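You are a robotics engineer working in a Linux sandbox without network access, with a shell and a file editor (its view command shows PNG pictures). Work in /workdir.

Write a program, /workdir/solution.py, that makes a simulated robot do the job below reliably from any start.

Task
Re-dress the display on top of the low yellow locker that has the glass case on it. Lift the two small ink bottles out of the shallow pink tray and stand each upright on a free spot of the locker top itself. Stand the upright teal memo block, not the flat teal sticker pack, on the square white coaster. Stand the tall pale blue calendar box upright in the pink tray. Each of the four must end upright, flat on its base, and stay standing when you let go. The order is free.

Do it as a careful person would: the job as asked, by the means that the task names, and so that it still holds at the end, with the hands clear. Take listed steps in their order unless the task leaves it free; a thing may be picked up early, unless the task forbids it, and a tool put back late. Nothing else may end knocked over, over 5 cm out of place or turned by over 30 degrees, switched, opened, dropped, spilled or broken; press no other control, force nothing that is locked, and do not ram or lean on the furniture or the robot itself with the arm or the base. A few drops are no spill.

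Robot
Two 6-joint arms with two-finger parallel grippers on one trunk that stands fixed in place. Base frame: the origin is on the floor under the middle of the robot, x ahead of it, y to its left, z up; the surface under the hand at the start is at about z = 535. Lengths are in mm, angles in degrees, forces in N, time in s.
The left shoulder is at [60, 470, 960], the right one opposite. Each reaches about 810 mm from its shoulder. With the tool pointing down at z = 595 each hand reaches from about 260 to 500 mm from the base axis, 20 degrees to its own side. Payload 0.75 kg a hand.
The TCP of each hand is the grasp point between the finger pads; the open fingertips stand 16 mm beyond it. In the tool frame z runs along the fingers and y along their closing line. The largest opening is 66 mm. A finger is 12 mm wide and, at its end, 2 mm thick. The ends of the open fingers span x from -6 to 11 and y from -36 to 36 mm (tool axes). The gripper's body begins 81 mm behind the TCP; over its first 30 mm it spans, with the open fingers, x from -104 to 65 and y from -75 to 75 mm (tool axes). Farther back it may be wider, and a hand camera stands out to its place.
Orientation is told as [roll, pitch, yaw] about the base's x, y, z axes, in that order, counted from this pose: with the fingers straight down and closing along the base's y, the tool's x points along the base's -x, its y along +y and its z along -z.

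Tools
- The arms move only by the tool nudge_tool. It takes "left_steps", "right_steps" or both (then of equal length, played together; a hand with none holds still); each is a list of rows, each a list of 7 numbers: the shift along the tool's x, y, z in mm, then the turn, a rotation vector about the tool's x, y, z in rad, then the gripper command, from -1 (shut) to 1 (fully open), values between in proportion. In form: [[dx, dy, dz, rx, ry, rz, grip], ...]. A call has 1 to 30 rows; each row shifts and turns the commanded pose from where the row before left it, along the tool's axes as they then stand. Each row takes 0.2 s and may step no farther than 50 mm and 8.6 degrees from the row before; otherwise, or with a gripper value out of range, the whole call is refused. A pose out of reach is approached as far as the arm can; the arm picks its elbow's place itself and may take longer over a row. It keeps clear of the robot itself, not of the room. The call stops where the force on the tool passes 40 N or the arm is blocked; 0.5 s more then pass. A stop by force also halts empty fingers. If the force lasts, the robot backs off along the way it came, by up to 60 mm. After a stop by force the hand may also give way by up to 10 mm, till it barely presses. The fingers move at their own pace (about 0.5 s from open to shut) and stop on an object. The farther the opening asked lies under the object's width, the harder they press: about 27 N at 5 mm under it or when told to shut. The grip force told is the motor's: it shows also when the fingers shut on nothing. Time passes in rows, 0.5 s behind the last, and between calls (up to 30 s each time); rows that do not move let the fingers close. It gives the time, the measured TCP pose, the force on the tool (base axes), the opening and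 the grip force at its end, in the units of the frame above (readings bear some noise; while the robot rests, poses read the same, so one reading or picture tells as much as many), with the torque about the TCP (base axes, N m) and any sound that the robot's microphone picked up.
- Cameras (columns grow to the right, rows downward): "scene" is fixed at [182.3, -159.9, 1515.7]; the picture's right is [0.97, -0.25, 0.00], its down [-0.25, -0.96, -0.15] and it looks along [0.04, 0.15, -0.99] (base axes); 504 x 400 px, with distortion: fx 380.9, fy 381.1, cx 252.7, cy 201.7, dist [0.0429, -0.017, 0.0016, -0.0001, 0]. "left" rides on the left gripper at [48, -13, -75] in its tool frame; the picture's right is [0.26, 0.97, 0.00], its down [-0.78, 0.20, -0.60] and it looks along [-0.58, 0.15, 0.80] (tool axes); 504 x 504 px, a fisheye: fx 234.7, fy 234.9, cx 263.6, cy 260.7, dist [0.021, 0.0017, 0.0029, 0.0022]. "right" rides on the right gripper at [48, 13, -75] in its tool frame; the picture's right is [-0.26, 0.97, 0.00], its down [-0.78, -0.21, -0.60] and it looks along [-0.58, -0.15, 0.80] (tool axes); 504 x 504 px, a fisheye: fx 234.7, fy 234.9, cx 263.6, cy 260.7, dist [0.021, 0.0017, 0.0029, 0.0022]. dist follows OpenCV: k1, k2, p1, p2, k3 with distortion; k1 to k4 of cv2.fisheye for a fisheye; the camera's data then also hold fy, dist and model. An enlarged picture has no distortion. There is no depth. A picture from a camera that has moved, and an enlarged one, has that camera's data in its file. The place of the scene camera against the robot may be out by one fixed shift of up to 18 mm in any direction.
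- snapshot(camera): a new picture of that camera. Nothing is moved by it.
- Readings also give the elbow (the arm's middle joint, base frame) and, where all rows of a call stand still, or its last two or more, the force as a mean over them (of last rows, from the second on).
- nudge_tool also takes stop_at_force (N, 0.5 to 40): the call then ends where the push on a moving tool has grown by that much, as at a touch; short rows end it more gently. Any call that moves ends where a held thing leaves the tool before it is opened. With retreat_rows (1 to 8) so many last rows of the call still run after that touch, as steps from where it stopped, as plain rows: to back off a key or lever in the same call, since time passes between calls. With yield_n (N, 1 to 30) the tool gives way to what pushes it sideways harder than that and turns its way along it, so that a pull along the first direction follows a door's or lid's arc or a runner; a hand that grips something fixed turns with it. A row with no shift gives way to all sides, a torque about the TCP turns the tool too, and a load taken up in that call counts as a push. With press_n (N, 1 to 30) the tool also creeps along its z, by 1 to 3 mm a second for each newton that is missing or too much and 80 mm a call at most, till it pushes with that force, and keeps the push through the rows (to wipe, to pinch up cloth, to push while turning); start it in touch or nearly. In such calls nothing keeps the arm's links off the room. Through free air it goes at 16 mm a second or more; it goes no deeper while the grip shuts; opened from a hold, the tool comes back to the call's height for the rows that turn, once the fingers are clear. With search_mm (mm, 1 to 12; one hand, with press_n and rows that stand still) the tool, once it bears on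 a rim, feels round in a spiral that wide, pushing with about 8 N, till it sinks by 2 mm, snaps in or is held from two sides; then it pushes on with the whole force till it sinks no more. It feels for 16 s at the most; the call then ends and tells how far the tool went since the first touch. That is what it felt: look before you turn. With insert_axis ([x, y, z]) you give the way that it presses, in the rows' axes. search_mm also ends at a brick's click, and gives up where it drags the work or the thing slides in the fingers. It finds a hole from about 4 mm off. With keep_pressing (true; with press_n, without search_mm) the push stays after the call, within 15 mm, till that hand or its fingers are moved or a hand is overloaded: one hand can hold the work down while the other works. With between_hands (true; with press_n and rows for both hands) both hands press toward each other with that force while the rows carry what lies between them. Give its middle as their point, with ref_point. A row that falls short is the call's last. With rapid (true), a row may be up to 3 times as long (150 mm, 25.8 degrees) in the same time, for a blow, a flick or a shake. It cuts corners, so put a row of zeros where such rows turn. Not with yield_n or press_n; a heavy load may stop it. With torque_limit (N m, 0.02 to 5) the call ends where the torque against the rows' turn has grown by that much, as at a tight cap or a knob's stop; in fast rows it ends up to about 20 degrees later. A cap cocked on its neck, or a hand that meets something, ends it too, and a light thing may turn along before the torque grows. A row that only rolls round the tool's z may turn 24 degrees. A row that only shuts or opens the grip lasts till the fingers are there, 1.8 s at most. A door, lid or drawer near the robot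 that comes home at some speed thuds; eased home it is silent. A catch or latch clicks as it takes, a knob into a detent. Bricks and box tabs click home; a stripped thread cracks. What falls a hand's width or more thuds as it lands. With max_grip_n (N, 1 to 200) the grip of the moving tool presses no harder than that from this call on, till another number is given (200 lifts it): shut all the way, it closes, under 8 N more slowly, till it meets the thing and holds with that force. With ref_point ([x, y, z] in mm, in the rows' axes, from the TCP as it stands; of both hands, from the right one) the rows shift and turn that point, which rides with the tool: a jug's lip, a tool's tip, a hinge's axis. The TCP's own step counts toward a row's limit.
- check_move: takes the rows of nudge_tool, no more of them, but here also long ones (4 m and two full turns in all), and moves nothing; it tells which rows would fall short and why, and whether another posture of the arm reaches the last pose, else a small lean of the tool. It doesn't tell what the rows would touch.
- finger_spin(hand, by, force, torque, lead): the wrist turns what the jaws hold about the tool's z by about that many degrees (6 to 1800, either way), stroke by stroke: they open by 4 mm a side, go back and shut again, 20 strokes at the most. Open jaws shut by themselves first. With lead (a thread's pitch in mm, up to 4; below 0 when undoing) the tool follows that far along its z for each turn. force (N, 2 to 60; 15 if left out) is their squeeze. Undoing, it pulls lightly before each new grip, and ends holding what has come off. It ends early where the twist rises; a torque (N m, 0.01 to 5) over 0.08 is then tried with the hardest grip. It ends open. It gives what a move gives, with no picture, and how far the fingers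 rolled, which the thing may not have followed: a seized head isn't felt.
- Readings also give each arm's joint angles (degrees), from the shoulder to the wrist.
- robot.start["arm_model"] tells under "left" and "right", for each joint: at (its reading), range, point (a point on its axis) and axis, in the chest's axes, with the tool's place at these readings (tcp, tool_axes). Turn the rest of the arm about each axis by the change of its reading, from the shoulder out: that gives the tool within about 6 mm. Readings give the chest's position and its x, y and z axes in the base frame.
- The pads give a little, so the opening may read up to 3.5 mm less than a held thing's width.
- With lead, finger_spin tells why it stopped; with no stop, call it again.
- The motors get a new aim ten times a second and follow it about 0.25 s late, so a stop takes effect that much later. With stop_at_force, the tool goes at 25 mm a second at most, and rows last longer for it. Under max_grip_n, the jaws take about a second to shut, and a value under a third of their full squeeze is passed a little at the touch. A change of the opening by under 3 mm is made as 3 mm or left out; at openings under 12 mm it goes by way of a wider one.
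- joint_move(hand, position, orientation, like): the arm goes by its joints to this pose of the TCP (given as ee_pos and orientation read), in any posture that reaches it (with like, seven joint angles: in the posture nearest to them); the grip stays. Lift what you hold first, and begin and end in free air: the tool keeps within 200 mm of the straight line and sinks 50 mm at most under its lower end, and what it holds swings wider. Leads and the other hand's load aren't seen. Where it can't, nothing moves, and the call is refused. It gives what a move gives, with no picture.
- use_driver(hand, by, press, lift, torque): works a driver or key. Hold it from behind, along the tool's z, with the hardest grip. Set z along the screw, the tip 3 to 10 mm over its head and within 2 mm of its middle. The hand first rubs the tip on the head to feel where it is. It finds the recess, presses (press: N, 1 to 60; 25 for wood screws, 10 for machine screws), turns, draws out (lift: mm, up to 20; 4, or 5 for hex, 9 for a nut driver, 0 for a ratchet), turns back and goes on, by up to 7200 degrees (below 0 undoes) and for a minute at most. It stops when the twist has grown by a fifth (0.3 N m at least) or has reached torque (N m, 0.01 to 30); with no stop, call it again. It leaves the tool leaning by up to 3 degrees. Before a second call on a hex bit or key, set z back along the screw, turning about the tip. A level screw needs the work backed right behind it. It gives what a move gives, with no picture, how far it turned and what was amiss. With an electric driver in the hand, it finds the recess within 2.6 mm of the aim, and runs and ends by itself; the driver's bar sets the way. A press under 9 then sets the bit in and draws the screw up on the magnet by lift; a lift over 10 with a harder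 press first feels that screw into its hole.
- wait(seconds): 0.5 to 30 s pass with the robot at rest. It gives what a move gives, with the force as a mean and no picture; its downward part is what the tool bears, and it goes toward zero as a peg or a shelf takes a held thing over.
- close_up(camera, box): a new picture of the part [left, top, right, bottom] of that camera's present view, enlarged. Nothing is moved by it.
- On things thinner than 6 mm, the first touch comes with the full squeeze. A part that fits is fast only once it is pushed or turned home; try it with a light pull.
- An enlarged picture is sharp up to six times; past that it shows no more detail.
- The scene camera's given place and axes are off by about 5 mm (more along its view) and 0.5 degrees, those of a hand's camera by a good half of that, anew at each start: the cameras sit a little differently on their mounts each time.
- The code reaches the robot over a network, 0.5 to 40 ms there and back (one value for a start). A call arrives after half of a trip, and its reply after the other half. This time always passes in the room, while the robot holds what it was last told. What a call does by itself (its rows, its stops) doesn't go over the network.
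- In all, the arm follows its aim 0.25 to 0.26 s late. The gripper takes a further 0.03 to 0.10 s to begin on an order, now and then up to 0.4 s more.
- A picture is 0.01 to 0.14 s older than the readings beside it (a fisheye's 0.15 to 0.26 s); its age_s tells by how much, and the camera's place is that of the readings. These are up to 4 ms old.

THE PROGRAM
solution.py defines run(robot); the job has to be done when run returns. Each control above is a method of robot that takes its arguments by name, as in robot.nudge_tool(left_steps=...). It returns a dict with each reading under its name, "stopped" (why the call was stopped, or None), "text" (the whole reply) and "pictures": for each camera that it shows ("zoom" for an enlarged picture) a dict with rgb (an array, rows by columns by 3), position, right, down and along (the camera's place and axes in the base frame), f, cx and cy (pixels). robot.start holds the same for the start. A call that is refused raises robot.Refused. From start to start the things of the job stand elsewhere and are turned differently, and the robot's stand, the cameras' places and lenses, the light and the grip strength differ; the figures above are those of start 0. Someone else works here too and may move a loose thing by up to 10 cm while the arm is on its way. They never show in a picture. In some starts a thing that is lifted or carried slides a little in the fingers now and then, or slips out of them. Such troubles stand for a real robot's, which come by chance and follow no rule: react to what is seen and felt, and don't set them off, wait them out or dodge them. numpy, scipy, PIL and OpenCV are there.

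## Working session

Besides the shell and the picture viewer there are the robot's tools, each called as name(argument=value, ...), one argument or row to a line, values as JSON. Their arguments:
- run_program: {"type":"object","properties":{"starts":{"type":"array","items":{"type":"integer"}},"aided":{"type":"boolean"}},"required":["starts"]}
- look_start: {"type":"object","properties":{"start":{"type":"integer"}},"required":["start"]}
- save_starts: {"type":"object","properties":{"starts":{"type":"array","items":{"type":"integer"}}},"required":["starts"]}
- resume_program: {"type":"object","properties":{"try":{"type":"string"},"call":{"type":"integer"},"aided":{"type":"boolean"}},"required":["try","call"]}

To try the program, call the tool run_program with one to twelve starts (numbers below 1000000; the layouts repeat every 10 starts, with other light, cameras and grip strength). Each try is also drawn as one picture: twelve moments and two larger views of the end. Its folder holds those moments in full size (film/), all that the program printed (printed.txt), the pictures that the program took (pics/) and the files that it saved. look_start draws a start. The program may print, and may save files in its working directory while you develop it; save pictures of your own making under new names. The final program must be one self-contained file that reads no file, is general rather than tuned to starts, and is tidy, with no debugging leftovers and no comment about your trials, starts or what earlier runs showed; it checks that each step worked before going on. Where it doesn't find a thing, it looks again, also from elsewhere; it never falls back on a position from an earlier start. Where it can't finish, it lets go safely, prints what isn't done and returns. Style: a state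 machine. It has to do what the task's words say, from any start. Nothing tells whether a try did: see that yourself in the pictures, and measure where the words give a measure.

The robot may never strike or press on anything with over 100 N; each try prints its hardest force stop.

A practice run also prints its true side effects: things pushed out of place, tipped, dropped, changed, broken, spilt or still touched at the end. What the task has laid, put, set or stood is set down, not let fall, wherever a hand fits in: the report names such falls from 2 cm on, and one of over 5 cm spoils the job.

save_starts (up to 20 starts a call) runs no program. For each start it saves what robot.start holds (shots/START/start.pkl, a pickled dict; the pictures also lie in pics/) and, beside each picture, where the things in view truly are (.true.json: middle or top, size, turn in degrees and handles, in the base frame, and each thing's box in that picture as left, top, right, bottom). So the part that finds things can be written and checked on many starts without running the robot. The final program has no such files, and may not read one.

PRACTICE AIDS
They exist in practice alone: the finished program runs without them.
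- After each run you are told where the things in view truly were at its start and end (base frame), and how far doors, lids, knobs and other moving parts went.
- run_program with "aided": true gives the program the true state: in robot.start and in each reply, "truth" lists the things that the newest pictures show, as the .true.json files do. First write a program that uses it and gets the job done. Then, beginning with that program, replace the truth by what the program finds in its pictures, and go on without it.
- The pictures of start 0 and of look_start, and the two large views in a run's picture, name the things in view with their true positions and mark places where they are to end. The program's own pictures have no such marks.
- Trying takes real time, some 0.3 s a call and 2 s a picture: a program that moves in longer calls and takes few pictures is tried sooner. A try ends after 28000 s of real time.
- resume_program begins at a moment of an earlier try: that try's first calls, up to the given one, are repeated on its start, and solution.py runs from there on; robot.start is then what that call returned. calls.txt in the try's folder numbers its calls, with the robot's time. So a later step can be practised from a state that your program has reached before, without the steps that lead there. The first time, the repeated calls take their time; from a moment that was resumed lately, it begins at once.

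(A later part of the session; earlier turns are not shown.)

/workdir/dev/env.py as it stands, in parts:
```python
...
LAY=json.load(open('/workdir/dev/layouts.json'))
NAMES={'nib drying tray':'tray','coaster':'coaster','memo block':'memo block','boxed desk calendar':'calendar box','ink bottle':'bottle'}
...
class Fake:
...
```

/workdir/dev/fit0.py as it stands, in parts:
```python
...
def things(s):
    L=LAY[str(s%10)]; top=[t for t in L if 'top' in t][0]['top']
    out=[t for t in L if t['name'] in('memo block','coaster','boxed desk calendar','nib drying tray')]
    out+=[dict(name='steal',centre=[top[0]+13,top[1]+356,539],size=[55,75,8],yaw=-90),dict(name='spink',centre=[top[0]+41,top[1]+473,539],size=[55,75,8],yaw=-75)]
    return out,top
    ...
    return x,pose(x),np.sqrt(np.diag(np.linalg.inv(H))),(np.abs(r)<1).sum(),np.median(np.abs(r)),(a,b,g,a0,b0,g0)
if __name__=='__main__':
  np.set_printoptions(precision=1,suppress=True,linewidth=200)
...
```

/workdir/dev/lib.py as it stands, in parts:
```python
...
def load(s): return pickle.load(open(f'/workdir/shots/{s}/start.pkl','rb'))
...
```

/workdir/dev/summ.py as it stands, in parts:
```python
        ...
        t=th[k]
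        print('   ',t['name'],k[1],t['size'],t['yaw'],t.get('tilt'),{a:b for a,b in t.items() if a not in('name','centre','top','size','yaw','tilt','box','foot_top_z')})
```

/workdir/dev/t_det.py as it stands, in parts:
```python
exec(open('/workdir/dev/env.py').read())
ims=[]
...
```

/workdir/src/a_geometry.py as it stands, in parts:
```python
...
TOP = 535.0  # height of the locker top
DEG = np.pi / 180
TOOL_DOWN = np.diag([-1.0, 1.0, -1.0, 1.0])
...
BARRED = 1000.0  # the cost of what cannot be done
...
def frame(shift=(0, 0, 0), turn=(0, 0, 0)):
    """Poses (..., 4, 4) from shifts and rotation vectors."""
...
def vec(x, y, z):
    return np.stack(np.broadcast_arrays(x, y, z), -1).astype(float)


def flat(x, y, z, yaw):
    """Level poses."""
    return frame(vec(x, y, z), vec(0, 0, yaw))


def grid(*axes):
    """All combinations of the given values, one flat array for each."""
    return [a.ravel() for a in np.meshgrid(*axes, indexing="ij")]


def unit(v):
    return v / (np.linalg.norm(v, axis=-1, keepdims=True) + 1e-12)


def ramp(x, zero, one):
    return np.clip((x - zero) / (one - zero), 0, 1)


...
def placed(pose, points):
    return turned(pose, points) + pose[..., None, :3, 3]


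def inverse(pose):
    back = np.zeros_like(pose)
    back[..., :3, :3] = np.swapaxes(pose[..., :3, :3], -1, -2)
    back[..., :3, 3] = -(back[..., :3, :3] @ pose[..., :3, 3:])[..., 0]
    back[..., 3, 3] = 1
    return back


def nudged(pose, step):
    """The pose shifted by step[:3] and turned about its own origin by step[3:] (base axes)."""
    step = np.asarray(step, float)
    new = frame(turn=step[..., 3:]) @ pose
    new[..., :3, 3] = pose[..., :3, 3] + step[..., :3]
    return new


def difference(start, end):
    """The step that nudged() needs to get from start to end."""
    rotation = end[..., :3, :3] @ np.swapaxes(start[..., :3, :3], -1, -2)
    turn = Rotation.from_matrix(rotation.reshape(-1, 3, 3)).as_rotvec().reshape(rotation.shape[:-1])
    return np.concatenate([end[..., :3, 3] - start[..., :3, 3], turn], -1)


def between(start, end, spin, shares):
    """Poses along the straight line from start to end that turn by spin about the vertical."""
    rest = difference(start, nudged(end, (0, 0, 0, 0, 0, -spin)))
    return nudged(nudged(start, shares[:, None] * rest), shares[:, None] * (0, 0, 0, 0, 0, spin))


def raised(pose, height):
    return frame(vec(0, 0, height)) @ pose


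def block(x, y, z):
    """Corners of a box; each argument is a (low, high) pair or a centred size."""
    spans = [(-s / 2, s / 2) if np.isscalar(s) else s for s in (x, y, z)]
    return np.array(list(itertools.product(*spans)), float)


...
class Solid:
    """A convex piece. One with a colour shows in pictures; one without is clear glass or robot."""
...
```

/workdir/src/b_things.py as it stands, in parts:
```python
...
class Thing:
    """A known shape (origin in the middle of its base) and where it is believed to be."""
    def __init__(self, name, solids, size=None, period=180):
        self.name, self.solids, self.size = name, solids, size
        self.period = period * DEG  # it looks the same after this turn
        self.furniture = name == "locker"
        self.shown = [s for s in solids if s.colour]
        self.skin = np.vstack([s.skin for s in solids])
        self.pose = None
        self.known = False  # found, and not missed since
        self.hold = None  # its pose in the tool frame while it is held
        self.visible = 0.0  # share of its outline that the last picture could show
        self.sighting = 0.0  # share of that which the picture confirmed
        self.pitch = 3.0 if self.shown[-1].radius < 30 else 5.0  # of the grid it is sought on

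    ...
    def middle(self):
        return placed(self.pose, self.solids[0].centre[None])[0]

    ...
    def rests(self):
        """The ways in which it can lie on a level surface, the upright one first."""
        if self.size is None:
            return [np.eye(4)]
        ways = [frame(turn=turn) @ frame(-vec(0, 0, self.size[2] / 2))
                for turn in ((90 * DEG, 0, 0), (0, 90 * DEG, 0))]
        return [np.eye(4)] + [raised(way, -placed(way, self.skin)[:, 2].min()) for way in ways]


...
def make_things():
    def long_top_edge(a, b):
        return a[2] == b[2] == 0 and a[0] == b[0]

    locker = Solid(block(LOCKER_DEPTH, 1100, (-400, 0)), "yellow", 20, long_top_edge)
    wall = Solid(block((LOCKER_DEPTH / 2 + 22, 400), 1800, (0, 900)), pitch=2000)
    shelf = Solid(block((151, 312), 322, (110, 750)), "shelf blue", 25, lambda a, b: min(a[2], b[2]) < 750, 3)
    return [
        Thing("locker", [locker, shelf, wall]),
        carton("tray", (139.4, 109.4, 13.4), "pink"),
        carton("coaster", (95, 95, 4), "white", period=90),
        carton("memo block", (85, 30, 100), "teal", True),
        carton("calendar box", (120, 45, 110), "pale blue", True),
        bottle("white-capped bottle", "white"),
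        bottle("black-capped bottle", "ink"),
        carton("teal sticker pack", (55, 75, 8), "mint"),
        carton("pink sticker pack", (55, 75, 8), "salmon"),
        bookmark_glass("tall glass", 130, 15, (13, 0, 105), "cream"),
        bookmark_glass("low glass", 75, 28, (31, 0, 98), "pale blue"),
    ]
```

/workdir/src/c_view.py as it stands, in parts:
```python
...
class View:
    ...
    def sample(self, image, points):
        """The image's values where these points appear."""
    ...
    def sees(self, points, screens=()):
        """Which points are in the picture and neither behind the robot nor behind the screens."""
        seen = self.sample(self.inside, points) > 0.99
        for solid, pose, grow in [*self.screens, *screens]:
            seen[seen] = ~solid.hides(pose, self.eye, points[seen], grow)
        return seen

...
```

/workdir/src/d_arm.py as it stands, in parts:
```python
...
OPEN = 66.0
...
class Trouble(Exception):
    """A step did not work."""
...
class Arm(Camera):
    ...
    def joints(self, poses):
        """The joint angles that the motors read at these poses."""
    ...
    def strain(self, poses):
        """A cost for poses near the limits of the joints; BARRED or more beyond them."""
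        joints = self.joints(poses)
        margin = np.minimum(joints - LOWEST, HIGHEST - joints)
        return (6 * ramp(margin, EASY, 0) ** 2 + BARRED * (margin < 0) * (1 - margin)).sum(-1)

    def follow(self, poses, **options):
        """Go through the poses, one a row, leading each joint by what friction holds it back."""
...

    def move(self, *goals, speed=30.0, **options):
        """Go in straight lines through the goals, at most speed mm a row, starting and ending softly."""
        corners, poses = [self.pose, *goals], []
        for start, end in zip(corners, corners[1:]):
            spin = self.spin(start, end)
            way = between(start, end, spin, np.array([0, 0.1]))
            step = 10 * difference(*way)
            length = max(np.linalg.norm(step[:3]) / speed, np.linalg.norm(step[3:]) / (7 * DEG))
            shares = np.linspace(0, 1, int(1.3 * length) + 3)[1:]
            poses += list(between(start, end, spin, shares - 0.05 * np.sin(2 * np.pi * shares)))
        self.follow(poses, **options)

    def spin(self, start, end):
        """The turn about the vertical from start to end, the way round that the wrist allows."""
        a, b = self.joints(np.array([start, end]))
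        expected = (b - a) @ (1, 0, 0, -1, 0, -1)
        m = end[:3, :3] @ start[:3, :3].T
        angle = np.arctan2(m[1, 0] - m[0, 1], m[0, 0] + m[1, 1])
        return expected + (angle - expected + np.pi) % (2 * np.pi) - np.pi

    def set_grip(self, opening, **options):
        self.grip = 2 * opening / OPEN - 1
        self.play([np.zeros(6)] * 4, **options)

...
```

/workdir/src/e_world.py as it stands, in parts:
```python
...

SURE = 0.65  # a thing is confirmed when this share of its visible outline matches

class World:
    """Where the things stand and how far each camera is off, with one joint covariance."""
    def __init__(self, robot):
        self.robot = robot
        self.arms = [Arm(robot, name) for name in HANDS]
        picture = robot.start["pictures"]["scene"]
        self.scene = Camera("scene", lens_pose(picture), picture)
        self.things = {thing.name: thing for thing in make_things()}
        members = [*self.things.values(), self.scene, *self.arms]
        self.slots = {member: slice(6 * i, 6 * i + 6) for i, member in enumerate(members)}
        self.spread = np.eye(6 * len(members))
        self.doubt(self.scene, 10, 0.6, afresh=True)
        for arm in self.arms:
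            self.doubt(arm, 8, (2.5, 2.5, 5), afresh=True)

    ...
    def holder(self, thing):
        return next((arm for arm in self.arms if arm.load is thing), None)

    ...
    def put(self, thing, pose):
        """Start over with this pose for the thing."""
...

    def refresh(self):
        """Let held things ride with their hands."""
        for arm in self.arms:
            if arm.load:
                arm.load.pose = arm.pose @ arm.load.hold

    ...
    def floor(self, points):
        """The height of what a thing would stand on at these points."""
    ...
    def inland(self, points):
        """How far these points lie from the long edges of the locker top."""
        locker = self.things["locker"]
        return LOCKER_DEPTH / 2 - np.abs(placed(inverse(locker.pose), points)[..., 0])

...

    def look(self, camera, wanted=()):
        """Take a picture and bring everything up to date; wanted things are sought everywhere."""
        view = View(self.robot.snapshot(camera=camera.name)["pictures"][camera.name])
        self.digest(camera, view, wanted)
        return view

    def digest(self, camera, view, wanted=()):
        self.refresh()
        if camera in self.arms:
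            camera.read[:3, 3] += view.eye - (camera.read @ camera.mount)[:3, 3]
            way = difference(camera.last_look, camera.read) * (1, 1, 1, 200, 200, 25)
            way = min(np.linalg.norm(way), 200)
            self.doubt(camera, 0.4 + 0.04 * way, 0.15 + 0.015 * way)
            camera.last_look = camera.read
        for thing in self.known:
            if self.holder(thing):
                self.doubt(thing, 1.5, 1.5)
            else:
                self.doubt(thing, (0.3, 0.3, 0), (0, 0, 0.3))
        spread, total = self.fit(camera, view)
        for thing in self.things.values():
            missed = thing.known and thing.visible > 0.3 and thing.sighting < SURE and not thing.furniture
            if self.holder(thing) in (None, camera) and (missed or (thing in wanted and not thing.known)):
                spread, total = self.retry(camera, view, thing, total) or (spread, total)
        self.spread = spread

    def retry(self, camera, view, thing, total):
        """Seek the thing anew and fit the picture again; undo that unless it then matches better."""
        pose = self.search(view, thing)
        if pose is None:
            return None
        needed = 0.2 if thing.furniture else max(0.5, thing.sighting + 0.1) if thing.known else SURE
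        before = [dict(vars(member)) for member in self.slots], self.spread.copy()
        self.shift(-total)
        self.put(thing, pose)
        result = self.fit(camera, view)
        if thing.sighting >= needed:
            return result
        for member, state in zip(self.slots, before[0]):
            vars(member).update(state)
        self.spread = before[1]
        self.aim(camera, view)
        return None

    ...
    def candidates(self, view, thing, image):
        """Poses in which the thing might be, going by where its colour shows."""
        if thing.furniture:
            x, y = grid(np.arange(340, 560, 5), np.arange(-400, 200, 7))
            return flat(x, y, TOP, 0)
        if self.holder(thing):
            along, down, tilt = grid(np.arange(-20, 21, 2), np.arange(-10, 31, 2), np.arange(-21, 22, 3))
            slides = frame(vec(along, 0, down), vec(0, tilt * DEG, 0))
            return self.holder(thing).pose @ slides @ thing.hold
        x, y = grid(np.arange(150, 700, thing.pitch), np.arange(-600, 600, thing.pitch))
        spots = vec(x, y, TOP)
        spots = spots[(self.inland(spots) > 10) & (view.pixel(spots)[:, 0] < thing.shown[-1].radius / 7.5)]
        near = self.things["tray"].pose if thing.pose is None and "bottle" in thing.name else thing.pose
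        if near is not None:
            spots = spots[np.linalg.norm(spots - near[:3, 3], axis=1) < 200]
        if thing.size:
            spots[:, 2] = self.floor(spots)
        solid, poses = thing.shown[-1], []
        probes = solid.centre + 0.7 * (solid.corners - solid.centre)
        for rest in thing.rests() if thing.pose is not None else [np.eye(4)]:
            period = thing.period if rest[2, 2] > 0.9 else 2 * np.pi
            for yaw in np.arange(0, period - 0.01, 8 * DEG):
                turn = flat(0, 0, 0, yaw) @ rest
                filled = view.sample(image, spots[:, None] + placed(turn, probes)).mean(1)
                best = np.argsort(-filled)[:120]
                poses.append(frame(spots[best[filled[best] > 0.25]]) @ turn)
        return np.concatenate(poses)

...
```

```bash
cd /workdir && python3 - <<'EOF'
p='/workdir/src/b_things.py'; s=open(p).read()
s=s.replace('''    return [
        Thing("locker", [locker, shelf, wall]),''','''    margin = Solid(block((151, 312), 440, (110, 750)), pitch=25)
    return [
        Thing("locker", [locker, shelf, margin, wall]),''')
s=s.replace('''        self.hold = None''','''        self.handled = False  # it may have been knocked over
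        self.hold = None''')
open(p,'w').write(s)
p='/workdir/src/d_arm.py'; s=open(p).read()
a=s.index("    def move("); b=s.index("    def spin(")
s=s[:a]+'''    def line(self, start, end, speed):
        """Poses in a straight line, at most speed mm or 7 degrees apart, with a soft start and end."""
        spin = self.spin(start, end)
        step = 10 * difference(*between(start, end, spin, np.array([0, 0.1])))
        length = max(np.linalg.norm(step[:3]) / speed, np.linalg.norm(step[3:]) / (7 * DEG))
        shares = np.linspace(0, 1, int(1.6 * length) + 3)[1:]
        return between(start, end, spin, shares - 0.095 * np.sin(2 * np.pi * shares))

    def move(self, *goals, speed=35.0, **options):
        corners = [self.pose, *goals]
        self.follow(np.concatenate([self.line(a, b, speed) for a, b in zip(corners, corners[1:])]), **options)

    def reach(self, goal, speed=12.0):
        """Move, and make up for what the soft joints fell short."""
        for _ in range(3):
            if offset(self.pose, goal) < 1.2:
                break
            self.move(goal, speed=speed)

'''+s[b:]
open(p,'w').write(s)
p='/workdir/src/a_geometry.py'; s=open(p).read()
s=s.replace('''def between(''','''def offset(start, end):
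    """How far apart two poses are; a degree counts about as much as a millimetre."""
    return np.linalg.norm(difference(start, end) * (1, 1, 1, 50, 50, 50), axis=-1)


def between(''')
open(p,'w').write(s)
p='/workdir/src/e_world.py'; s=open(p).read()
s=s.replace("thing.rests() if thing.pose is not None else [np.eye(4)]","thing.rests() if thing.handled else [np.eye(4)]")
s=s.replace('''        self.digest(camera, view, wanted)
        return view
''','''        self.digest(camera, view, wanted)
        if self.things["locker"].known:
            self.chart.add(view, self.known, self.inland(Chart.cells))
''')
s=s.replace('''        members = [*self''','''        self.chart = Chart()
        members = [*self''')
s=s.replace('''SURE = 0.65''','''class Chart:
    """Where the locker top is bare, and where something other than the known things stands."""

    pitch = 4.0
    cells = vec(*np.meshgrid(np.arange(150, 720, pitch), np.arange(-700, 700, pitch), indexing="ij"), TOP)
    clutter_height = 105.0

    def __init__(self):
        self.seen, self.bare = np.zeros((2,) + self.cells.shape[:2])
        self.to_clutter = self.to_doubt = np.zeros_like(self.seen)

    def add(self, view, things, inland):
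        screens = [(solid, thing.pose, 9) for thing in things
                   for solid in (thing.shown[1:] if thing.furniture else thing.solids)]
        pixel = view.pixel(self.cells)[..., 0]
        seen = (inland > 15) & (pixel < 3.5) & (unit(view.eye - self.cells)[..., 2] > 0.6)
        seen[seen] = view.sees(self.cells[seen], screens)
        light = np.log(view.sample(cv2.GaussianBlur(view.rgb[..., 1], (0, 0), 0.7), self.cells) + 12)
        lines = cv2.morphologyEx(light, cv2.MORPH_BLACKHAT, np.ones((7, 7))) > 0.2
        self.seen += seen
        self.bare += seen & ~lines & (view.sample(view.colours["yellow"], self.cells) > 0.3)
        clutter = self.bare < 0.5 * self.seen
        groups = cv2.connectedComponents(cv2.dilate(clutter.astype(np.uint8), np.ones((3, 3))))[1] * clutter
        clutter &= np.bincount(groups.ravel())[groups] > 60
        self.to_clutter, self.to_doubt = (
            self.pitch * cv2.distanceTransform(free.astype(np.uint8), cv2.DIST_L2, 3)
            for free in (~clutter, ~clutter & (self.seen > 0)))

    def read(self, table, points):
        index = np.rint((points[..., :2] - self.cells[0, 0, :2]) / self.pitch).astype(int)
        return table[tuple(np.moveaxis(np.clip(index, 0, np.array(table.shape) - 1), -1, 0))]

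    def gap(self, points):
        return np.maximum(self.read(self.to_clutter, points), points[..., 2] - TOP - self.clutter_height)


SURE = 0.65''')
open(p,'w').write(s)
EOF
cat > src/f_plan.py <<'EOF'


# ------------------------------------------------------------------ planning

BASES = {"white-capped bottle": "locker", "black-capped bottle": "locker",
         "calendar box": "tray", "memo block": "coaster"}
HOVER = 85.0  # how far behind the grasp the hand stops to look
LIFT = 28.0  # how high things are carried


def backed(pose, distance):
    """The tool's pose drawn back along its fingers."""
    return pose @ frame((0, 0, -distance))


def gaps(solid, poses, other, pose):
    """The distance of a solid at many poses from another one, where it is under 30 mm."""
    gap = other.distance(pose, placed(poses, solid.centre[None])[:, 0]) - solid.radius
    near = gap < 30
    if near.any():
        gap[near] = np.minimum(other.distance(pose, placed(poses[near], solid.skin)).min(-1),
                               solid.distance(poses[near], placed(pose, other.skin)).min(-1))
    return gap


def closeness(gap, wanted):
    return 8 * ramp(gap, wanted, 0) ** 2 + BARRED * (gap < 2) * (1.1 - gap / 20)


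def cheapest(costs, count):
    order = np.argsort(costs)[:count]
    return order[costs[order] < BARRED]


class Planner:
    """Chooses grasps, places and ways by their cost in reach and clearance."""

    def __init__(self, world):
        self.world = world

    def crowding(self, parts, poses, ignore=None):
        """A cost for bringing these parts near anything but the ignored thing."""
        parts = [(solid, poses @ local) for solid, local in parts]
        clutter = np.min([self.world.chart.gap(placed(at, solid.skin)).min(-1) for solid, at in parts], 0)
        cost = 25 * ramp(clutter, 20, 0) ** 2
        for thing in self.world.known:
            for other in thing.solids if thing is not ignore else ():
                gap = np.min([gaps(solid, at, other, thing.pose) for solid, at in parts], 0)
                tall = placed(thing.pose, other.corners)[:, 2].max() > TOP + 20
                cost += closeness(gap, 25 if tall else 6)
        return cost

    def access(self, arm, thing, poses):
        """A cost for going in to these poses and out again with the hand open."""
        return np.max([self.crowding(arm.parts(OPEN), at, thing)
                       for at in (poses, backed(poses, 45), backed(poses, HOVER))], 0)

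    def grasps(self, arm, thing):
        """Tool poses that hold the thing by two flat sides, with a cost for being awkward."""
        body = thing.solids[0]
        corners = placed(thing.pose, body.corners)
        bottom, top = corners[:, 2].min(), corners[:, 2].max()
        poses, costs = [np.zeros((0, 4, 4))], [[]]
        for axis, width in zip(thing.pose[:3, :3].T, np.ptp(body.corners, axis=0)):
            if width > OPEN - 15 or abs(axis[2]) > 0.5:
                continue
            length = np.ptp(corners @ np.cross(axis, (0, 0, 1)))
            flip, lean, skew, along, depth = grid([0, 180], np.arange(-48, 49, 6), [-8, -4, 0, 4, 8],
                                                  np.arange(-2, 3) * length / 10, [8, 14, 20])
            level = flat(*thing.middle[:2], top, np.arctan2(axis[1], axis[0]) + (flip - 90) * DEG)
            pose = level @ frame(vec(along, 0, -depth), vec(0, lean * DEG, 0))
            pose = pose @ frame(turn=vec(skew * DEG, 0, 0)) @ TOOL_DOWN
            best_depth = 20 if top - bottom > 60 else 8
            cost = ((lean / 20) ** 2 + (skew / 2.5) ** 2 + (12 * along / length) ** 2
                    + ((depth - best_depth) / 6) ** 2 + 0.5 * (width < 40))
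            usable = pose[:, 2, 3] > bottom + 23
            poses.append(pose[usable])
            costs.append(cost[usable])
        poses, costs = np.concatenate(poses), np.concatenate(costs)
        return poses, costs + 0.002 * offset(arm.pose, poses)

    def spots(self, thing):
        """Free spots on the locker top, with a cost for being far, tight or in the way of later work."""
        world = self.world
        spots = world.chart.cells[::4, ::4].reshape(-1, 3)
        radius = np.hypot(*thing.size[:2]) / 2
        room = np.minimum(world.chart.read(world.chart.to_doubt, spots), world.inland(spots) - 15)
        cost = np.linalg.norm(spots - thing.middle, axis=1) / 100
        for other in world.known:
            if other is thing or other.furniture:
                continue
            room = np.minimum(room, other.solids[0].distance(other.pose, spots + (0, 0, 2)))
            base = world.things[BASES.get(other.name, "locker")]
            if base.known and not base.furniture:
                lane = np.linspace(other.pose[:3, 3], base.pose[:3, 3], 12)
                cost += 4 * ramp(np.linalg.norm(spots[:, None] - lane, axis=2).min(1), 120, 50)
        cost += 10 * ramp(room - radius, 50, 12) ** 2 + BARRED * (room - radius < 12)
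        best = cheapest(cost, 60)
        return spots[best], cost[best]

    def goals(self, thing, base):
        """Upright poses for the thing on this base, with their costs."""
        if base.furniture:
            spots, costs = self.spots(thing)
            index, yaw = grid(np.arange(len(spots)), np.arange(0, 360, 30) * DEG)
            return frame(spots[index], vec(0, 0, yaw)), costs[index]
        yaw = np.arange(0, 360, 180 if base.name == "tray" else 45) * DEG
        return base.pose @ flat(0, 0, 4, yaw), 0.5 * np.abs(np.sin(2 * yaw))

    def pair(self, arm, thing, base, grasps, costs):
        """The cheapest of these grasps together with a goal: (cost, grasp, goal)."""
        goals, goal_costs = self.goals(thing, base)
        i, j = grid(np.arange(len(grasps)), np.arange(len(goals)))
        ends = goals[j] @ inverse(thing.pose) @ grasps[i]
        if len(ends):
            twist = np.abs(arm.joints(ends)[:, 5] - arm.joints(grasps)[i, 5])
            costs = costs[i] + goal_costs[j] + arm.strain(ends) + 0.4 * twist
            for batch in np.array_split(cheapest(costs, 450), 3):
                total = costs[batch] + self.access(arm, thing, ends[batch]) if len(batch) else [BARRED]
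                if np.min(total) < BARRED:
                    best = batch[np.argmin(total)]
                    return np.min(total), grasps[i[best]], goals[j[best]]
        return BARRED, None, None

    def pick(self, thing, base):
        """The best arm and grasp for taking the thing to this base."""
        plans = []
        for arm in self.world.arms:
            grasps, costs = self.grasps(arm, thing)
            if not len(grasps):
                continue
            costs = costs + np.maximum(arm.strain(grasps), arm.strain(backed(grasps, HOVER)))
            if not thing.upright:
                costs += BARRED * (np.abs(thing.pose[:3, 2] @ grasps[:, :3, 2].T + 0.7) > 0.25)
            best = cheapest(costs, 500)
            if not len(best):
                continue
            grasps, costs = grasps[best], costs[best] + self.access(arm, thing, grasps[best])
            costs += closeness(np.min([gaps(solid, grasps, own, thing.pose)
                                       for solid in arm.body for own in thing.solids], 0), 15)
            best = cheapest(costs, 40 if base.furniture else 500)
            plans.append((*self.pair(arm, thing, base, grasps[best], costs[best])[:2], arm))
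        cost, grasp, arm = min(plans, key=lambda plan: plan[0], default=(BARRED, None, None))
        return cost, arm, grasp

    def route(self, arm, goal):
        """Corners of a clear way to the goal: straight if it can be, else round or over things."""
        start = arm.pose
        parts = arm.parts() + [(solid, arm.load.hold) for solid in arm.load.solids] if arm.load else arm.parts()

        def risk(poses):
            return (arm.strain(poses) + self.crowding(parts, poses, arm.load)).max()

        least = risk(np.array([start, goal]))
        across = np.cross(unit((goal - start)[:3, 3]), (0, 0, 1))
        options = [(lift / 25 + abs(aside) / 40 + 0.3 * (along != 0.5) + (turned_by != along), lift, aside, along, turned_by)
                   for lift in (0, 45, 95, 150, 215) for aside in (0, -45, 45, -90, 90, -140, 140)
                   for along in (0.5, 0.25, 0.75) for turned_by in (along, 0.0, 1.0)]
        best, best_cost = None, least + BARRED / 2
        for cost, lift, aside, along, turned_by in sorted(options):
            if cost + least >= best_cost:
                break
            height = max(start[2, 3], goal[2, 3]) + lift
            first, last = (raised(pose, height - pose[2, 3]) for pose in (start, goal))
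            via = between(first, last, arm.spin(first, last), np.array([turned_by]))[0]
            via[:3, 3] = (first + along * (last - first))[:3, 3] + aside * across
            corners = [start, first] + ([via] if aside or turned_by != along else []) + [last, goal]
            corners = [b for a, b in zip(corners, corners[1:]) if offset(a, b) > 0.01] or [goal]
            cost += risk(np.concatenate([arm.line(a, b, 30) for a, b in zip([start] + corners, corners)]))
            if cost < best_cost:
                best, best_cost = corners, cost
        if best is None or risk(goal[None]) >= BARRED:
            raise Trouble(f"there is no clear way for the {arm.name} hand")
        return best
EOF
cat > src/g_job.py <<'EOF'


# ------------------------------------------------------------- state machine

ATTEMPTS = 6  # for each thing
TRAY_INSIDE = (66.0, 51.0)  # half length and half width


class Job:
    """Each state does one step, checks it, and returns the next state."""

    def __init__(self, robot):
        self.world = World(robot)
        self.planner = Planner(self.world)
        self.things = self.world.things
        self.attempts = dict.fromkeys(BASES, 0)
        self.troubles = self.rounds = 0
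        self.arm = self.thing = self.base = self.grasp = self.goal = None

    def run(self):
        state = self.survey
        while state:
            try:
                state = state()
            except (Trouble, self.world.robot.Refused) as trouble:
                print(f"{state.__name__}: {trouble}")
                self.troubles += 1
                state = self.recover if self.troubles < 20 else None
        for name in self.undone():
            print(f"Not done: the {name} does not stand on the {BASES[name]}.")

    # --- checks

    def stands(self, thing):
        """Whether the thing is upright where it is to end."""
        base = self.things[BASES[thing.name]]
        if not (thing.known and base.known and thing.upright) or self.world.holder(thing):
            return False
        foot = placed(thing.pose, block(*thing.size[:2], 0))
        if base.furniture:
            others = [other for other in self.world.known if other is not thing and not other.furniture]
            return self.world.inland(foot).min() > 5 and all(
                other.solids[0].distance(other.pose, foot + (0, 0, 2)).min() > 0 for other in others)
        limits = TRAY_INSIDE if base.name == "tray" else (49.0, 49.0)
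        return (np.abs(placed(inverse(base.pose), foot)[:, :2]) < np.add(limits, 1)).all()

    def undone(self):
        return [name for name in BASES if not self.stands(self.things[name])]

    def missing(self):
        needed = [*BASES, *BASES.values(), "tall glass", "low glass"]
        return [thing for thing in self.things.values() if thing.name in needed and not thing.known]

    def confirm(self, thing):
        if thing.visible < 0.15 or thing.sighting < 0.5:
            raise Trouble(f"the {thing.name} is not seen where it should be")

    # --- moves

    def travel(self, arm, goal):
        self.world.refresh()
        arm.move(*self.planner.route(arm, goal), speed=22 if arm.load else 35)

    def park(self, arm):
        goal = frame((300, 450 * arm.side, 850)) @ TOOL_DOWN
        if offset(arm.pose, goal) < 40:
            return
        if self.things["locker"].known:
            self.travel(arm, goal)
        else:
            arm.move(raised(arm.pose, max(0, goal[2, 3] - arm.pose[2, 3])), goal)

    def use(self, arm):
        for other in self.world.arms:
            if other is not arm:
                self.park(other)
        self.arm = arm

    def view_from_above(self, spot, turn):
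        """Look down at this spot with the nearer hand, from above everything on the locker."""
        arm = min(self.world.arms, key=lambda arm: np.linalg.norm(arm.shoulder - spot))
        self.use(arm)
        self.travel(arm, flat(np.clip(spot[0], 290, 380), spot[1], 790, turn * DEG) @ TOOL_DOWN)
        self.world.look(arm, self.things.values())

    def settle(self, target, watched, tolerance=2.0):
        """Go to target(), which follows what the pictures show, till the hand is there."""
        for _ in range(4):
            self.arm.reach(target())
            self.world.look(self.arm)
            self.confirm(watched)
            error = offset(self.arm.pose, target())
            if error < tolerance or error > 25:
                break
        return error < 2 * tolerance

    # --- states

    def survey(self):
        """Clear the view and find everything, from more places as long as something is missing."""
        for arm in self.world.arms:
            self.park(arm)
        self.world.look(self.world.scene, self.things.values())
        for turn, y in ((0, -100), (0, 150), (40, -300), (-40, 300), (70, -50), (-70, 50)):
            missing = self.missing()
            if not missing or (abs(turn) > 40 and not {t.name for t in missing} & {*BASES, *BASES.values()}):
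                break
            guess = missing[0].pose
            if guess is None and "bottle" in missing[0].name:
                guess = self.things["tray"].pose
            self.view_from_above(vec(340, y, TOP) if guess is None or abs(turn) == 40 else guess[:3, 3], turn)
        return self.choose

    def choose(self):
        """Take on the first thing that is not done and can be done now."""
        undone = self.undone()
        for name in undone:
            thing, base = self.things[name], self.things[BASES[name]]
            occupied = base.name == "tray" and any("bottle" in other for other in undone)
            if self.attempts[name] >= ATTEMPTS or occupied or not (thing.known and base.known):
                continue
            cost, arm, grasp = self.planner.pick(thing, base)
            if cost < BARRED:
                self.attempts[name] += 1
                self.thing, self.base, self.grasp = thing, base, inverse(thing.pose) @ grasp
                self.use(arm)
                return self.approach
            print(f"No safe grasp for the {name} as it stands.")
        return self.finish

    def approach(self):
        """Go in by steps, looking each time; plan anew if the thing is no longer where it was."""
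        arm, thing = self.arm, self.thing
        planned = thing.pose
        self.travel(arm, backed(thing.pose @ self.grasp, HOVER + 40))
        self.world.look(arm, doubted=thing)
        self.confirm(thing)
        if offset(planned, thing.pose) > 20:
            return self.choose
        clear = 50 if thing.size[2] < 60 else 44
        for distance, tolerance in ((clear, 2.5), (0, 2.5)):
            if not self.settle(lambda: backed(thing.pose @ self.grasp, distance), thing, tolerance):
                raise Trouble(f"the fingers could not be set round the {thing.name}")
        return self.take

    def take(self):
        """Close the fingers, lift, and see that the thing came along."""
        arm, thing = self.arm, self.thing
        thing.handled = True
        arm.set_grip(0)
        if min(abs(arm.opening + 1.5 - width) for width in thing.size) > 4:
            raise Trouble(f"the fingers closed to {arm.opening} mm, not on the {thing.name}")
        self.world.attach(arm, thing)
        self.lift()
        return self.carry

    def lift(self):
        arm = self.arm
        self.world.refresh()
        bottom = placed(arm.load.pose, arm.load.skin)[:, 2].min()
        arm.reach(raised(arm.pose, max(0, TOP + LIFT - bottom)))
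        self.world.look(arm)
        self.confirm(arm.load)

    def carry(self):
        """Bring the thing over its place, and again if that is found to have changed."""
        arm, thing, base = self.arm, self.thing, self.base
        for _ in range(4):
            goal = self.planner.pair(arm, thing, base, arm.pose[None], np.zeros(1))[2]
            if goal is None:
                raise Trouble(f"the {thing.name} cannot be brought to the {base.name} in this grasp")
            self.goal = inverse(base.pose) @ goal
            over = self.above(LIFT + TOP - goal[2, 3])
            if base.name == "tray":  # the box hides the tray from the camera unless it is to one side
                over = over @ frame((0, 25 * arm.side, 0))
            self.travel(arm, over)
            self.world.look(arm)
            self.confirm(thing)
            if base.furniture:
                if self.planner.room(thing, goal[None, :3, 3]) > 8:
                    return self.set_down
            else:
                self.confirm(base)
                if offset(goal, base.pose @ self.goal) < 15:
                    return self.set_down
        raise Trouble(f"the place for the {thing.name} keeps changing")

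    def above(self, height):
        """The tool's pose that holds the thing this high over its goal."""
        return raised(self.base.pose @ self.goal, height) @ inverse(self.thing.hold)

    def set_down(self):
        """Line the thing up, then lower it in small steps till the arm no longer follows."""
        arm, thing = self.arm, self.thing
        for height in (16, 6):
            if not self.settle(lambda: self.above(height), thing):
                raise Trouble(f"the {thing.name} could not be lined up over the {self.base.name}")
        for _ in range(6):
            before = arm.pose[2, 3]
            height = before - self.above(0)[2, 3]
            arm.move(self.above(height - 4), speed=3)
            if before - arm.pose[2, 3] < 2 and height < 5:
                return self.release
        raise Trouble(f"the {thing.name} did not come to rest on the {self.base.name}")

    def release(self):
        """Open, draw back, and see that the thing stands."""
        arm, thing = self.arm, self.thing
        arm.set_grip(OPEN)
        self.world.detach(arm)
        arm.move(backed(arm.pose, HOVER + 15), speed=14)
        self.world.look(arm, doubted=thing)
        self.confirm(thing)
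        return self.choose

    def recover(self):
        """Get the hand empty and clear, then look at everything again."""
        arm = self.arm
        if arm:
            if arm.load and arm.opening > 20:
                self.put_back()
            lost = arm.load
            arm.set_grip(OPEN)
            self.world.detach(arm)
            if arm.pose[2, 3] < 740:
                arm.move(backed(arm.pose, 80), speed=14)
            self.world.look(arm, doubted=self.thing)
            for thing in (self.thing, self.base):
                if thing and not thing.furniture and thing.sighting < 0.5:
                    thing.known = False
        return self.survey

    def put_back(self):
        arm = self.arm
        for _ in range(14):
            before = arm.pose[2, 3]
            arm.move(raised(arm.pose, -5), speed=4)
            if before - arm.pose[2, 3] < 2:
                break

    def finish(self):
        """With the hands clear, see once more that everything stands."""
        before = self.undone()
        for arm in self.world.arms:
            self.park(arm)
        self.world.look(self.world.scene, self.things.values())
        self.rounds += 1
        if self.rounds < 3 and (self.undone() != before or self.missing()):
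            return self.survey
        return None


def run(robot):
    Job(robot).run()
EOF
python3 - <<'EOF'
p='/workdir/src/f_plan.py'; s=open(p).read()
a=s.index("    def spots("); b=s.index("    def goals(")
s=s[:a]+'''    def room(self, thing, spots):
        """How much bare top the thing would have all round it at these spots."""
        world = self.world
        room = [world.chart.read(world.chart.to_doubt, spots), world.inland(spots) - 15]
        room += [other.solids[0].distance(other.pose, spots + (0, 0, 2))
                 for other in world.known if other is not thing and not other.furniture]
        return np.min(room, 0) - np.hypot(*thing.size[:2]) / 2

    def spots(self, thing):
        """Free spots on the locker top, with a cost for being far, tight or in the way of later work."""
        world = self.world
        spots = world.chart.cells[::4, ::4].reshape(-1, 3)
        room = self.room(thing, spots)
        cost = np.linalg.norm(spots - thing.middle, axis=1) / 100
        cost += 10 * ramp(room, 50, 12) ** 2 + BARRED * (room < 12)
        for name in ("calendar box", "memo block"):
            other, base = world.things[name], world.things[BASES[name]]
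            if other is not thing and other.known and base.known:
                lane = np.linspace(other.pose[:3, 3], base.pose[:3, 3], 12)
                cost += 4 * ramp(np.linalg.norm(spots[:, None] - lane, axis=2).min(1), 120, 50)
        best = cheapest(cost, 60)
        return spots[best], cost[best]

'''+s[b:]
open(p,'w').write(s)
p='/workdir/src/e_world.py'; s=open(p).read()
s=s.replace("def look(self, camera, wanted=()):","def look(self, camera, wanted=(), doubted=None):").replace("self.digest(camera, view, wanted)","self.digest(camera, view, wanted, doubted)").replace("def digest(self, camera, view, wanted=()):","def digest(self, camera, view, wanted=(), doubted=None):")
s=s.replace("(missed or (thing in wanted and not thing.known))","(missed or thing is doubted or (thing in wanted and not thing.known))")
s=s.replace("max(0.5, thing.sighting + 0.1) if","max(0.5, thing.sighting + 0.03) if")
s=s.replace('''    def refresh(self):''','''    def attach(self, arm, thing):
        """The fingers have closed on the thing, which centres and squares it between them."""
        arm.load = thing
        hold = inverse(arm.pose) @ thing.pose
        axis = hold[:3, np.argmax(np.abs(hold[1, :3]))]
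        hold = nudged(hold, np.r_[0, 0, 0, np.cross(axis * np.sign(axis[1]), (0, 1, 0))])
        hold[1, 3] -= placed(hold, thing.solids[0].centre[None])[0, 1]
        self.put(thing, arm.pose @ hold)

    def detach(self, arm):
        """The fingers have let go; the thing is taken to stand where it was held."""
        self.refresh()
        thing, arm.load = arm.load, None
        if thing:
            yaw = np.arctan2(thing.pose[1, 0], thing.pose[0, 0])
            self.put(thing, flat(*thing.pose[:2, 3], self.floor(thing.pose[None, :3, 3])[0], yaw))

    def refresh(self):''')
open(p,'w').write(s)
EOF
cat > dev/tail.py <<'EOF'


# ======================= development logging =======================
import pickle as _pk, time as _tm, traceback as _tb
_LOG = []; _TXT = []
def _say(*a): _TXT.append(' '.join(str(x) for x in a))
np.set_printoptions(precision=1, suppress=True, linewidth=200)
_D = np.array([1, 1, 1, 1 / DEG, 1 / DEG, 1 / DEG])
class _Rec:
    def __init__(s, robot): s._r = robot; s.start = robot.start; s.Refused = robot.Refused
    def __getattr__(s, name):
        def call(**k):
            r = getattr(s._r, name)(**k); d = {a: b for a, b in r.items() if a != 'text'}
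            _LOG.append((name, k, d)); return r
        return call
def _wrap(cls, name, after):
    f = getattr(cls, name)
    def g(self, *a, **k):
        t = _tm.process_time(); r = f(self, *a, **k); after(self, r, _tm.process_time() - t, *a, **k); return r
    g.__name__ = name; setattr(cls, name, g)
def _look(w, r, dt, cam, view, *a, **k):
    _say('#%d look' % len(_LOG), cam.name[0], '%.1fs' % dt, cam.error * _D, ' '.join('%s %d/%d' % (t.name[:3], t.sighting * 100, t.visible * 100) for t in w.known if t.visible > .1),
         *['hold %s' % (difference(np.eye(4), a.load.hold) * _D) for a in w.arms if a.load])
    _LOG[-1][2]['belief'] = dict(view=view.pose, things={t.name: (t.pose, t.sighting) for t in w.known})
def _follow(a, r, dt, poses, **k):
    d = _LOG[-1][2]
    _say('#%d  move' % len(_LOG), a.name[0], len(poses), poses[-1][:3, 3], 'err', difference(poses[-1], a.pose) * _D, 'F', np.array(d[a.name + '_ft_force']), 'w', a.opening)
def _pick(p, r, dt, thing, base):
    _say('pick', thing.name, '%.1fs cost %.1f' % (dt, r[0]), *([r[1].name, 'at', thing.pose[:3, 3], 'tool z', r[2][:3, 2].round(2).tolist(), 'q', r[1].joints(r[2]) / DEG] if r[0] < BARRED else []))
_wrap(World, 'digest', _look); _wrap(Arm, 'follow', _follow); _wrap(Planner, 'pick', _pick)
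_wrap(World, 'put', lambda w, r, dt, t, p: _say('  put', t.name, p[:3, 3], 'yaw %.0f up %.2f' % (np.arctan2(p[1, 0], p[0, 0]) / DEG, p[2, 2]), 'score %.2f' % getattr(t, 'score', 0)))
_wrap(Planner, 'route', lambda p, r, dt, arm, goal: _say('  route %.1fs' % dt, *[c[:3, 3].round() for c in r]))
def _state(name):
    f = getattr(Job, name)
    def g(self): _say('==', name); return f(self)
    g.__name__ = name; setattr(Job, name, g)
for _n in STATES: _state(_n)
_print = print
def print(*a): _say('!!', *a); _print(*a)
def run(robot):
    job = Job(_Rec(robot))
    try: job.run()
    except Exception: _say(_tb.format_exc()); _print(_tb.format_exc())
    for t in job.world.known: _say('end', t.name, t.pose[:3, 3], '%.0f' % (np.arctan2(t.pose[1, 0], t.pose[0, 0]) / DEG))
    open('log.txt', 'w').write('\n'.join(_TXT) + '\n')
    _pk.dump(dict(start=dict(robot.start), log=_LOG, chart=(job.world.chart.seen, job.world.chart.bare)), open('log.pkl', 'wb'))
EOF
cat > dev/build.sh <<'EOF'
#!/bin/bash
cd /workdir; cat src/[a-z]_*.py > solution.py
if [ "$1" != final ]; then
python3 - <<'PY' >> solution.py
import re
s=open('/workdir/src/g_job.py').read(); s=s[s.index('# --- states'):]
print('STATES =',[n for n in re.findall(r'    def (\w+)\(self\):',s)])
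PY
cat dev/tail.py >> solution.py; fi
python3 -c "import solution" && wc -l solution.py
EOF
chmod +x dev/build.sh; dev/build.sh
cat > dev/t_plan.py <<'EOF'
exec(open('/workdir/dev/env.py').read())
def world(s):
    st=load(s); w=World(Fake(st)); L=LAY[str(s%10)]; top=[t for t in L if 'top' in t][0]['top']; nb=0
    for x in L:
        n=NAMES.get(x['name'])
        if n=='bottle': n=('white','black')[nb]+'-capped bottle'; nb+=1
        if n: w.put(w.things[n],flat(*x['centre'][:2],x['foot_top_z'][0],x['yaw']*DEG))
    for n,c in (('teal sticker pack',(13,356)),('pink sticker pack',(41,473)),('tall glass',(90,225)),('low glass',(120,116)),('locker',(40,-7))):
        w.put(w.things[n],flat(top[0]+c[0],top[1]+c[1],TOP,0))
    C=Chart.cells; free=(C[...,1]>top[1]-240)|(np.abs(C[...,0]-top[0]-40)>105)
    w.chart.to_clutter=4*cv2.distanceTransform(free.astype(np.uint8),cv2.DIST_L2,3); w.chart.to_doubt=w.chart.to_clutter
    for a in w.arms: a.read=frame((300,450*a.side,850))@TOOL_DOWN
    return w
if __name__=='__main__':
  for s in range(10):
    w=world(s); P=Planner(w); out=[]
    for n in BASES:
        t,b=w.things[n],w.things[BASES[n]]; t0=time.time(); cost,arm,g=P.pick(t,b)
        if cost>=BARRED: out.append(n[:3]+' NONE'); continue
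        r1=P.route(arm,backed(g,HOVER+40)); arm.read=g; arm.opening=40; w.attach(arm,t); arm.read=raised(g,LIFT); w.refresh()
        goal=P.pair(arm,t,b,arm.pose[None],np.zeros(1))[2]; end=goal@inverse(t.hold)
        r2=P.route(arm,raised(end,LIFT)); arm.read=end; w.detach(arm); arm.read=backed(end,100); arm.opening=66
        h=inverse(t.pose)@end
        out.append('%s %s c%.0f lean%.0f skew%.0f r%d,%d z%d %.0fs'%(n[:3],arm.name[0],cost,np.degrees(np.arccos(-g[2,2])),np.degrees(np.arcsin(g[2,1])),len(r1),len(r2),max(c[2,3] for c in r2)-end[2,3],time.time()-t0)+(' %s'%goal[:2,3] if b.furniture else ''))
    print(s,' | '.join(out))
EOF
python3 dev/t_plan.py
```

```text
1326 solution.py
0 whi r c3 lean0 skew0 r2,2 z32 0s [ 454. -300.] | bla r c11 lean12 skew0 r2,2 z32 0s [294. -44.] | cal r c2 lean18 skew0 r2,2 z28 0s | mem l c2 lean6 skew0 r2,2 z28 0s
1 whi r c19 lean4 skew4 r2,2 z32 0s [ 342. -236.] | bla r c42 lean12 skew0 r2,3 z77 0s [ 390. -316.] | cal r c1 lean0 skew0 r2,2 z28 0s | mem l c3 lean12 skew0 r2,2 z28 0s
2 whi r c13 lean6 skew0 r2,4 z77 1s [ 486. -252.] | bla r c19 lean12 skew0 r2,2 z32 0s [ 438. -156.] | cal r c1 lean6 skew0 r2,2 z28 0s | mem l c2 lean12 skew0 r2,2 z28 0s
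3 whi r c19 lean6 skew0 r2,3 z127 1s [ 502. -300.] | bla r c39 lean18 skew0 r2,3 z31 1s [ 358. -316.] | cal r c1 lean0 skew0 r2,2 z28 0s | mem l c2 lean12 skew0 r2,3 z28 0sTraceback (most recent call last):
  File "/workdir/dev/t_plan.py", line 22, in <module>
    r2=P.route(arm,raised(end,LIFT)); arm.read=end; w.detach(arm); arm.read=backed(end,100); arm.opening=66
  File "<string>", line 1024, in route
Trouble: there is no clear way for the right hand
```

```bash
cd /workdir && wc -l src/*.py solution.py && cat > dev/v.py <<'EOF'
src=open('/workdir/dev/t_plan.py').read(); exec(src[:src.index("if __name__")])
def why(P,arm,parts,T,ignore):
    out={}
    for th in P.world.known:
        for k,o in enumerate(th.solids if th is not ignore else ()):
            g=[gaps(s,(T@l)[None],o,th.pose)[0] for s,l in parts]
            if min(g)<25 and not(th.furniture and k==0): out[th.name[:5]+str(k)]=(int(np.argmin(g)),int(min(g)))
    out['clutter']=int(min(P.world.chart.gap(placed(T@l,s.skin)).min() for s,l in parts))
    return out
for s in (1,3,4):
    w=world(s); P=Planner(w)
    for n in list(BASES)[:3]:
        t,b=w.things[n],w.things[BASES[n]]; cost,arm,g=P.pick(t,b)
        print(s,n[:3],round(cost),'pick',why(P,arm,arm.parts(OPEN),g,t),'strain',arm.strain(g).round(1),'spot',P.spots(t)[1][:1] if b.furniture else '')
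        arm.read=g; arm.opening=40; w.attach(arm,t); arm.read=raised(g,LIFT); w.refresh()
        goal=P.pair(arm,t,b,arm.pose[None],np.zeros(1))[2]; end=goal@inverse(t.hold)
        parts=arm.parts()+[(x,t.hold) for x in t.solids]
        print('     place',goal[:2,3],why(P,arm,arm.parts(OPEN),end,t),arm.strain(end).round(1),'| carry ends',why(P,arm,parts,arm.pose,t),why(P,arm,parts,raised(end,LIFT),t))
        arm.read=end; w.detach(arm); arm.read=backed(end,100); arm.opening=66
EOF
python3 dev/v.py | tr -d "'"
```

```text
   161 src/a_geometry.py
    78 src/b_things.py
   164 src/c_view.py
   154 src/d_arm.py
   290 src/e_world.py
   178 src/f_plan.py
   254 src/g_job.py
  1326 solution.py
  2605 total
1 whi 19 pick {tray0: (0, 2), calen0: (4, 17), black0: (0, 24), clutter: 175} strain 5.3 spot [1.7]
     place [ 342. -236.] {calen0: (5, 23), clutter: 72} 4.1 | carry ends {tray0: (6, 17), clutter: 175} {calen0: (5, 23), clutter: 72}
1 bla 42 pick {tray0: (0, 3), clutter: 227} strain 3.8 spot [2.4]
     place [ 390. -316.] {calen0: (2, 8), clutter: 0} 1.0 | carry ends {tray0: (6, 18), clutter: 227} {clutter: 0}
1 cal 1 pick {clutter: 66} strain 0.0 spot 
     place [355. -78.] {clutter: 229} 0.0 | carry ends {clutter: 76} {tray0: (6, 18), clutter: 229}
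3 whi 19 pick {tray0: (0, 4), clutter: 232} strain 0.4 spot [2.6]
     place [ 502. -300.] {calen0: (2, 6), clutter: 11} 3.0 | carry ends {tray0: (6, 18), clutter: 232} {clutter: 15}
3 bla 39 pick {tray0: (0, 3), clutter: 183} strain 4.2 spot [2.]
     place [ 358. -316.] {calen0: (4, 17), clutter: 0} 0.7 | carry ends {tray0: (6, 18), clutter: 183} {clutter: 0}
3 cal 1 pick {clutter: 76} strain 0.0 spot 
     place [328. -79.] {clutter: 217} 0.0 | carry ends {clutter: 94} {tray0: (6, 18), clutter: 217}
4 whi 5 pick {tray0: (0, 4), clutter: 168} strain 0.9 spot [1.3]
     place [ 358. -252.] {clutter: 49} 0.5 | carry ends {tray0: (6, 18), clutter: 171} {clutter: 49}Traceback (most recent call last):
  File "/workdir/dev/v.py", line 14, in <module>
    print(s,n[:3],round(cost),'pick',why(P,arm,arm.parts(OPEN),g,t),'strain',arm.strain(g).round(1),'spot',P.spots(t)[1][:1] if b.furniture else '')
                                               ^^^^^^^^^
AttributeError: 'NoneType' object has no attribute 'parts'
```

```bash
cd /workdir && python3 - <<'EOF'
p='/workdir/src/f_plan.py'; s=open(p).read()
a=s.index("    def grasps("); b=s.index("    def room(")
s=s[:a]+'''    def grasps(self, arm, thing):
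        """Tool poses that hold the thing by two flat sides, with a cost for being awkward."""
        body = thing.solids[0]
        corners = placed(thing.pose, body.corners)
        bottom, top = corners[:, 2].min(), corners[:, 2].max()
        height = top - (20 if top - bottom > 60 else 5)
        poses, costs = [np.zeros((0, 4, 4))], [[]]
        for axis, width in zip(thing.pose[:3, :3].T, np.ptp(body.corners, axis=0)):
            if width > OPEN - 15 or abs(axis[2]) > 0.5:
                continue
            length = np.ptp(corners @ np.cross(axis, (0, 0, 1)))
            flip, lean, skew, along, higher = grid([0, 180], np.arange(-48, 49, 6), np.arange(-8, 9, 4),
                                                   np.arange(-2, 3) / 10, [0, 4, 8])
            level = flat(*thing.middle[:2], height, np.arctan2(axis[1], axis[0]) + (flip - 90) * DEG)
            poses.append(level @ frame(vec(along * length, 0, higher), vec(0, lean * DEG, 0))
                         @ frame(turn=vec(skew * DEG, 0, 0)) @ TOOL_DOWN)
            costs.append((lean / 20) ** 2 + (skew / 2.2) ** 2 + (12 * along) ** 2 + (higher / 5) ** 2)
        poses, costs = np.concatenate(poses), np.concatenate(costs)
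        return poses, costs + 0.002 * offset(arm.pose, poses)

'''+s[b:]
a=s.index("        ends = goals[j] @"); b=s.index("    def pick(")
s=s[:a]+'''        best = BARRED, None, None
        if not len(i):
            return best
        ends = goals[j] @ inverse(thing.pose) @ grasps[i]
        twist = np.abs(arm.joints(ends)[:, 5] - arm.joints(grasps)[i, 5])
        costs = costs[i] + goal_costs[j] + arm.strain(ends) + 0.4 * twist
        order = cheapest(costs, 3000)
        for batch in (order[k:k + 150] for k in range(0, len(order), 150)):
            if costs[batch[0]] >= best[0]:
                break
            total = costs[batch] + self.access(arm, thing, ends[batch])
            if total.min() < best[0]:
                k = batch[np.argmin(total)]
                best = total.min(), grasps[i[k]], goals[j[k]]
        return best

'''+s[b:]
s=s.replace("best = cheapest(costs, 40 if base.furniture else 500)","best = cheapest(costs, 8 if base.furniture and thing.upright else 500)")
s=s.replace("best = cheapest(cost, 60)","best = cheapest(cost, 90)")
s=s.replace("best = cheapest(costs, 500)\n","best = cheapest(costs, 1200)\n")
open(p,'w').write(s)
EOF
python3 dev/t_plan.py
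```

```text
0 whi r c2 lean0 skew0 r2,2 z32 1s [ 454. -284.] | bla r c7 lean6 skew0 r2,3 z77 1s [ 454. -364.] | cal r c1 lean18 skew0 r2,2 z28 0s | mem l c1 lean6 skew0 r2,2 z28 0s
1 whi r c14 lean7 skew4 r2,2 z32 0s [ 342. -236.] | bla r c18 lean6 skew0 r2,3 z77 0s [ 390. -316.] | cal r c1 lean0 skew0 r2,2 z28 0s | mem l c2 lean12 skew0 r2,2 z28 0s
2 whi r c10 lean0 skew0 r2,3 z32 1s [ 486. -268.] | bla r c12 lean12 skew0 r2,3 z32 0s [ 454. -140.] | cal r c1 lean6 skew0 r2,2 z28 0s | mem l c1 lean12 skew0 r2,2 z28 0s
3 whi r c13 leannan skew0 r2,3 z127 1s [ 486. -316.] | bla r c20 lean18 skew0 r2,3 z32 1s [ 342. -316.] | cal r c1 lean0 skew0 r2,2 z28 0s | mem l c2 lean12 skew0 r2,3 z28 0s
4 whi r c4 lean6 skew0 r2,2 z32 0s [ 358. -252.] | bla r c21 lean18 skew0 r2,3 z32 0s [ 438. -300.] | cal r c4 lean0 skew0 r2,2 z28 1s | mem l c5 lean24 skew0 r2,3 z28 0s
5 whi r c13 lean6 skew0 r2,3 z127 2s [ 470. -300.] | bla r c24 lean12 skew0 r2,2 z32 1s [ 470. -172.] | cal r c0 lean6 skew0 r2,2 z28 0s | mem l c1 lean6 skew0 r2,3 z28 0s
6 whi r c7 lean12 skew0 r2,3 z32 1s [ 454. -188.] | bla r c12 lean6 skew0 r2,2 z32 1s [278. -28.] | cal r c1 lean6 skew0 r2,2 z28 0s | mem l c2 lean12 skew0 r2,2 z28 0s
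7 whi r c10 lean18 skew0 r2,2 z32 1s [ 470. -332.] | bla r c3 lean6 skew0 r2,2 z32 1s [ 326. -124.] | cal r c2 lean18 skew0 r2,2 z28 0s | mem l c1 lean0 skew0 r2,2 z28 0s
8 whi r c8 lean0 skew0 r2,3 z32 1s [ 438. -204.] | bla r c4 lean12 skew0 r2,2 z32 0s [ 310. -316.] | cal r c3 lean6 skew0 r2,3 z73 1s | mem l c10 lean18 skew4 r2,3 z28 0s
9 whi r c4 lean6 skew0 r2,2 z32 0s [ 358. -204.] | bla r c12 lean18 skew0 r2,3 z32 0s [ 422. -300.] | cal r c11 lean18 skew-4 r2,2 z28 0s | mem l c15 lean13 skew4 r2,3 z28 0s/workdir/dev/t_plan.py:24: RuntimeWarning: invalid value encountered in arccos
  out.append('%s %s c%.0f lean%.0f skew%.0f r%d,%d z%d %.0fs'%(n[:3],arm.name[0],cost,np.degrees(np.arccos(-g[2,2])),np.degrees(np.arcsin(g[2,1])),len(r1),len(r2),max(c[2,3] for c in r2)-end[2,3],time.time()-t0)+(' %s'%goal[:2,3] if b.furniture else ''))
```

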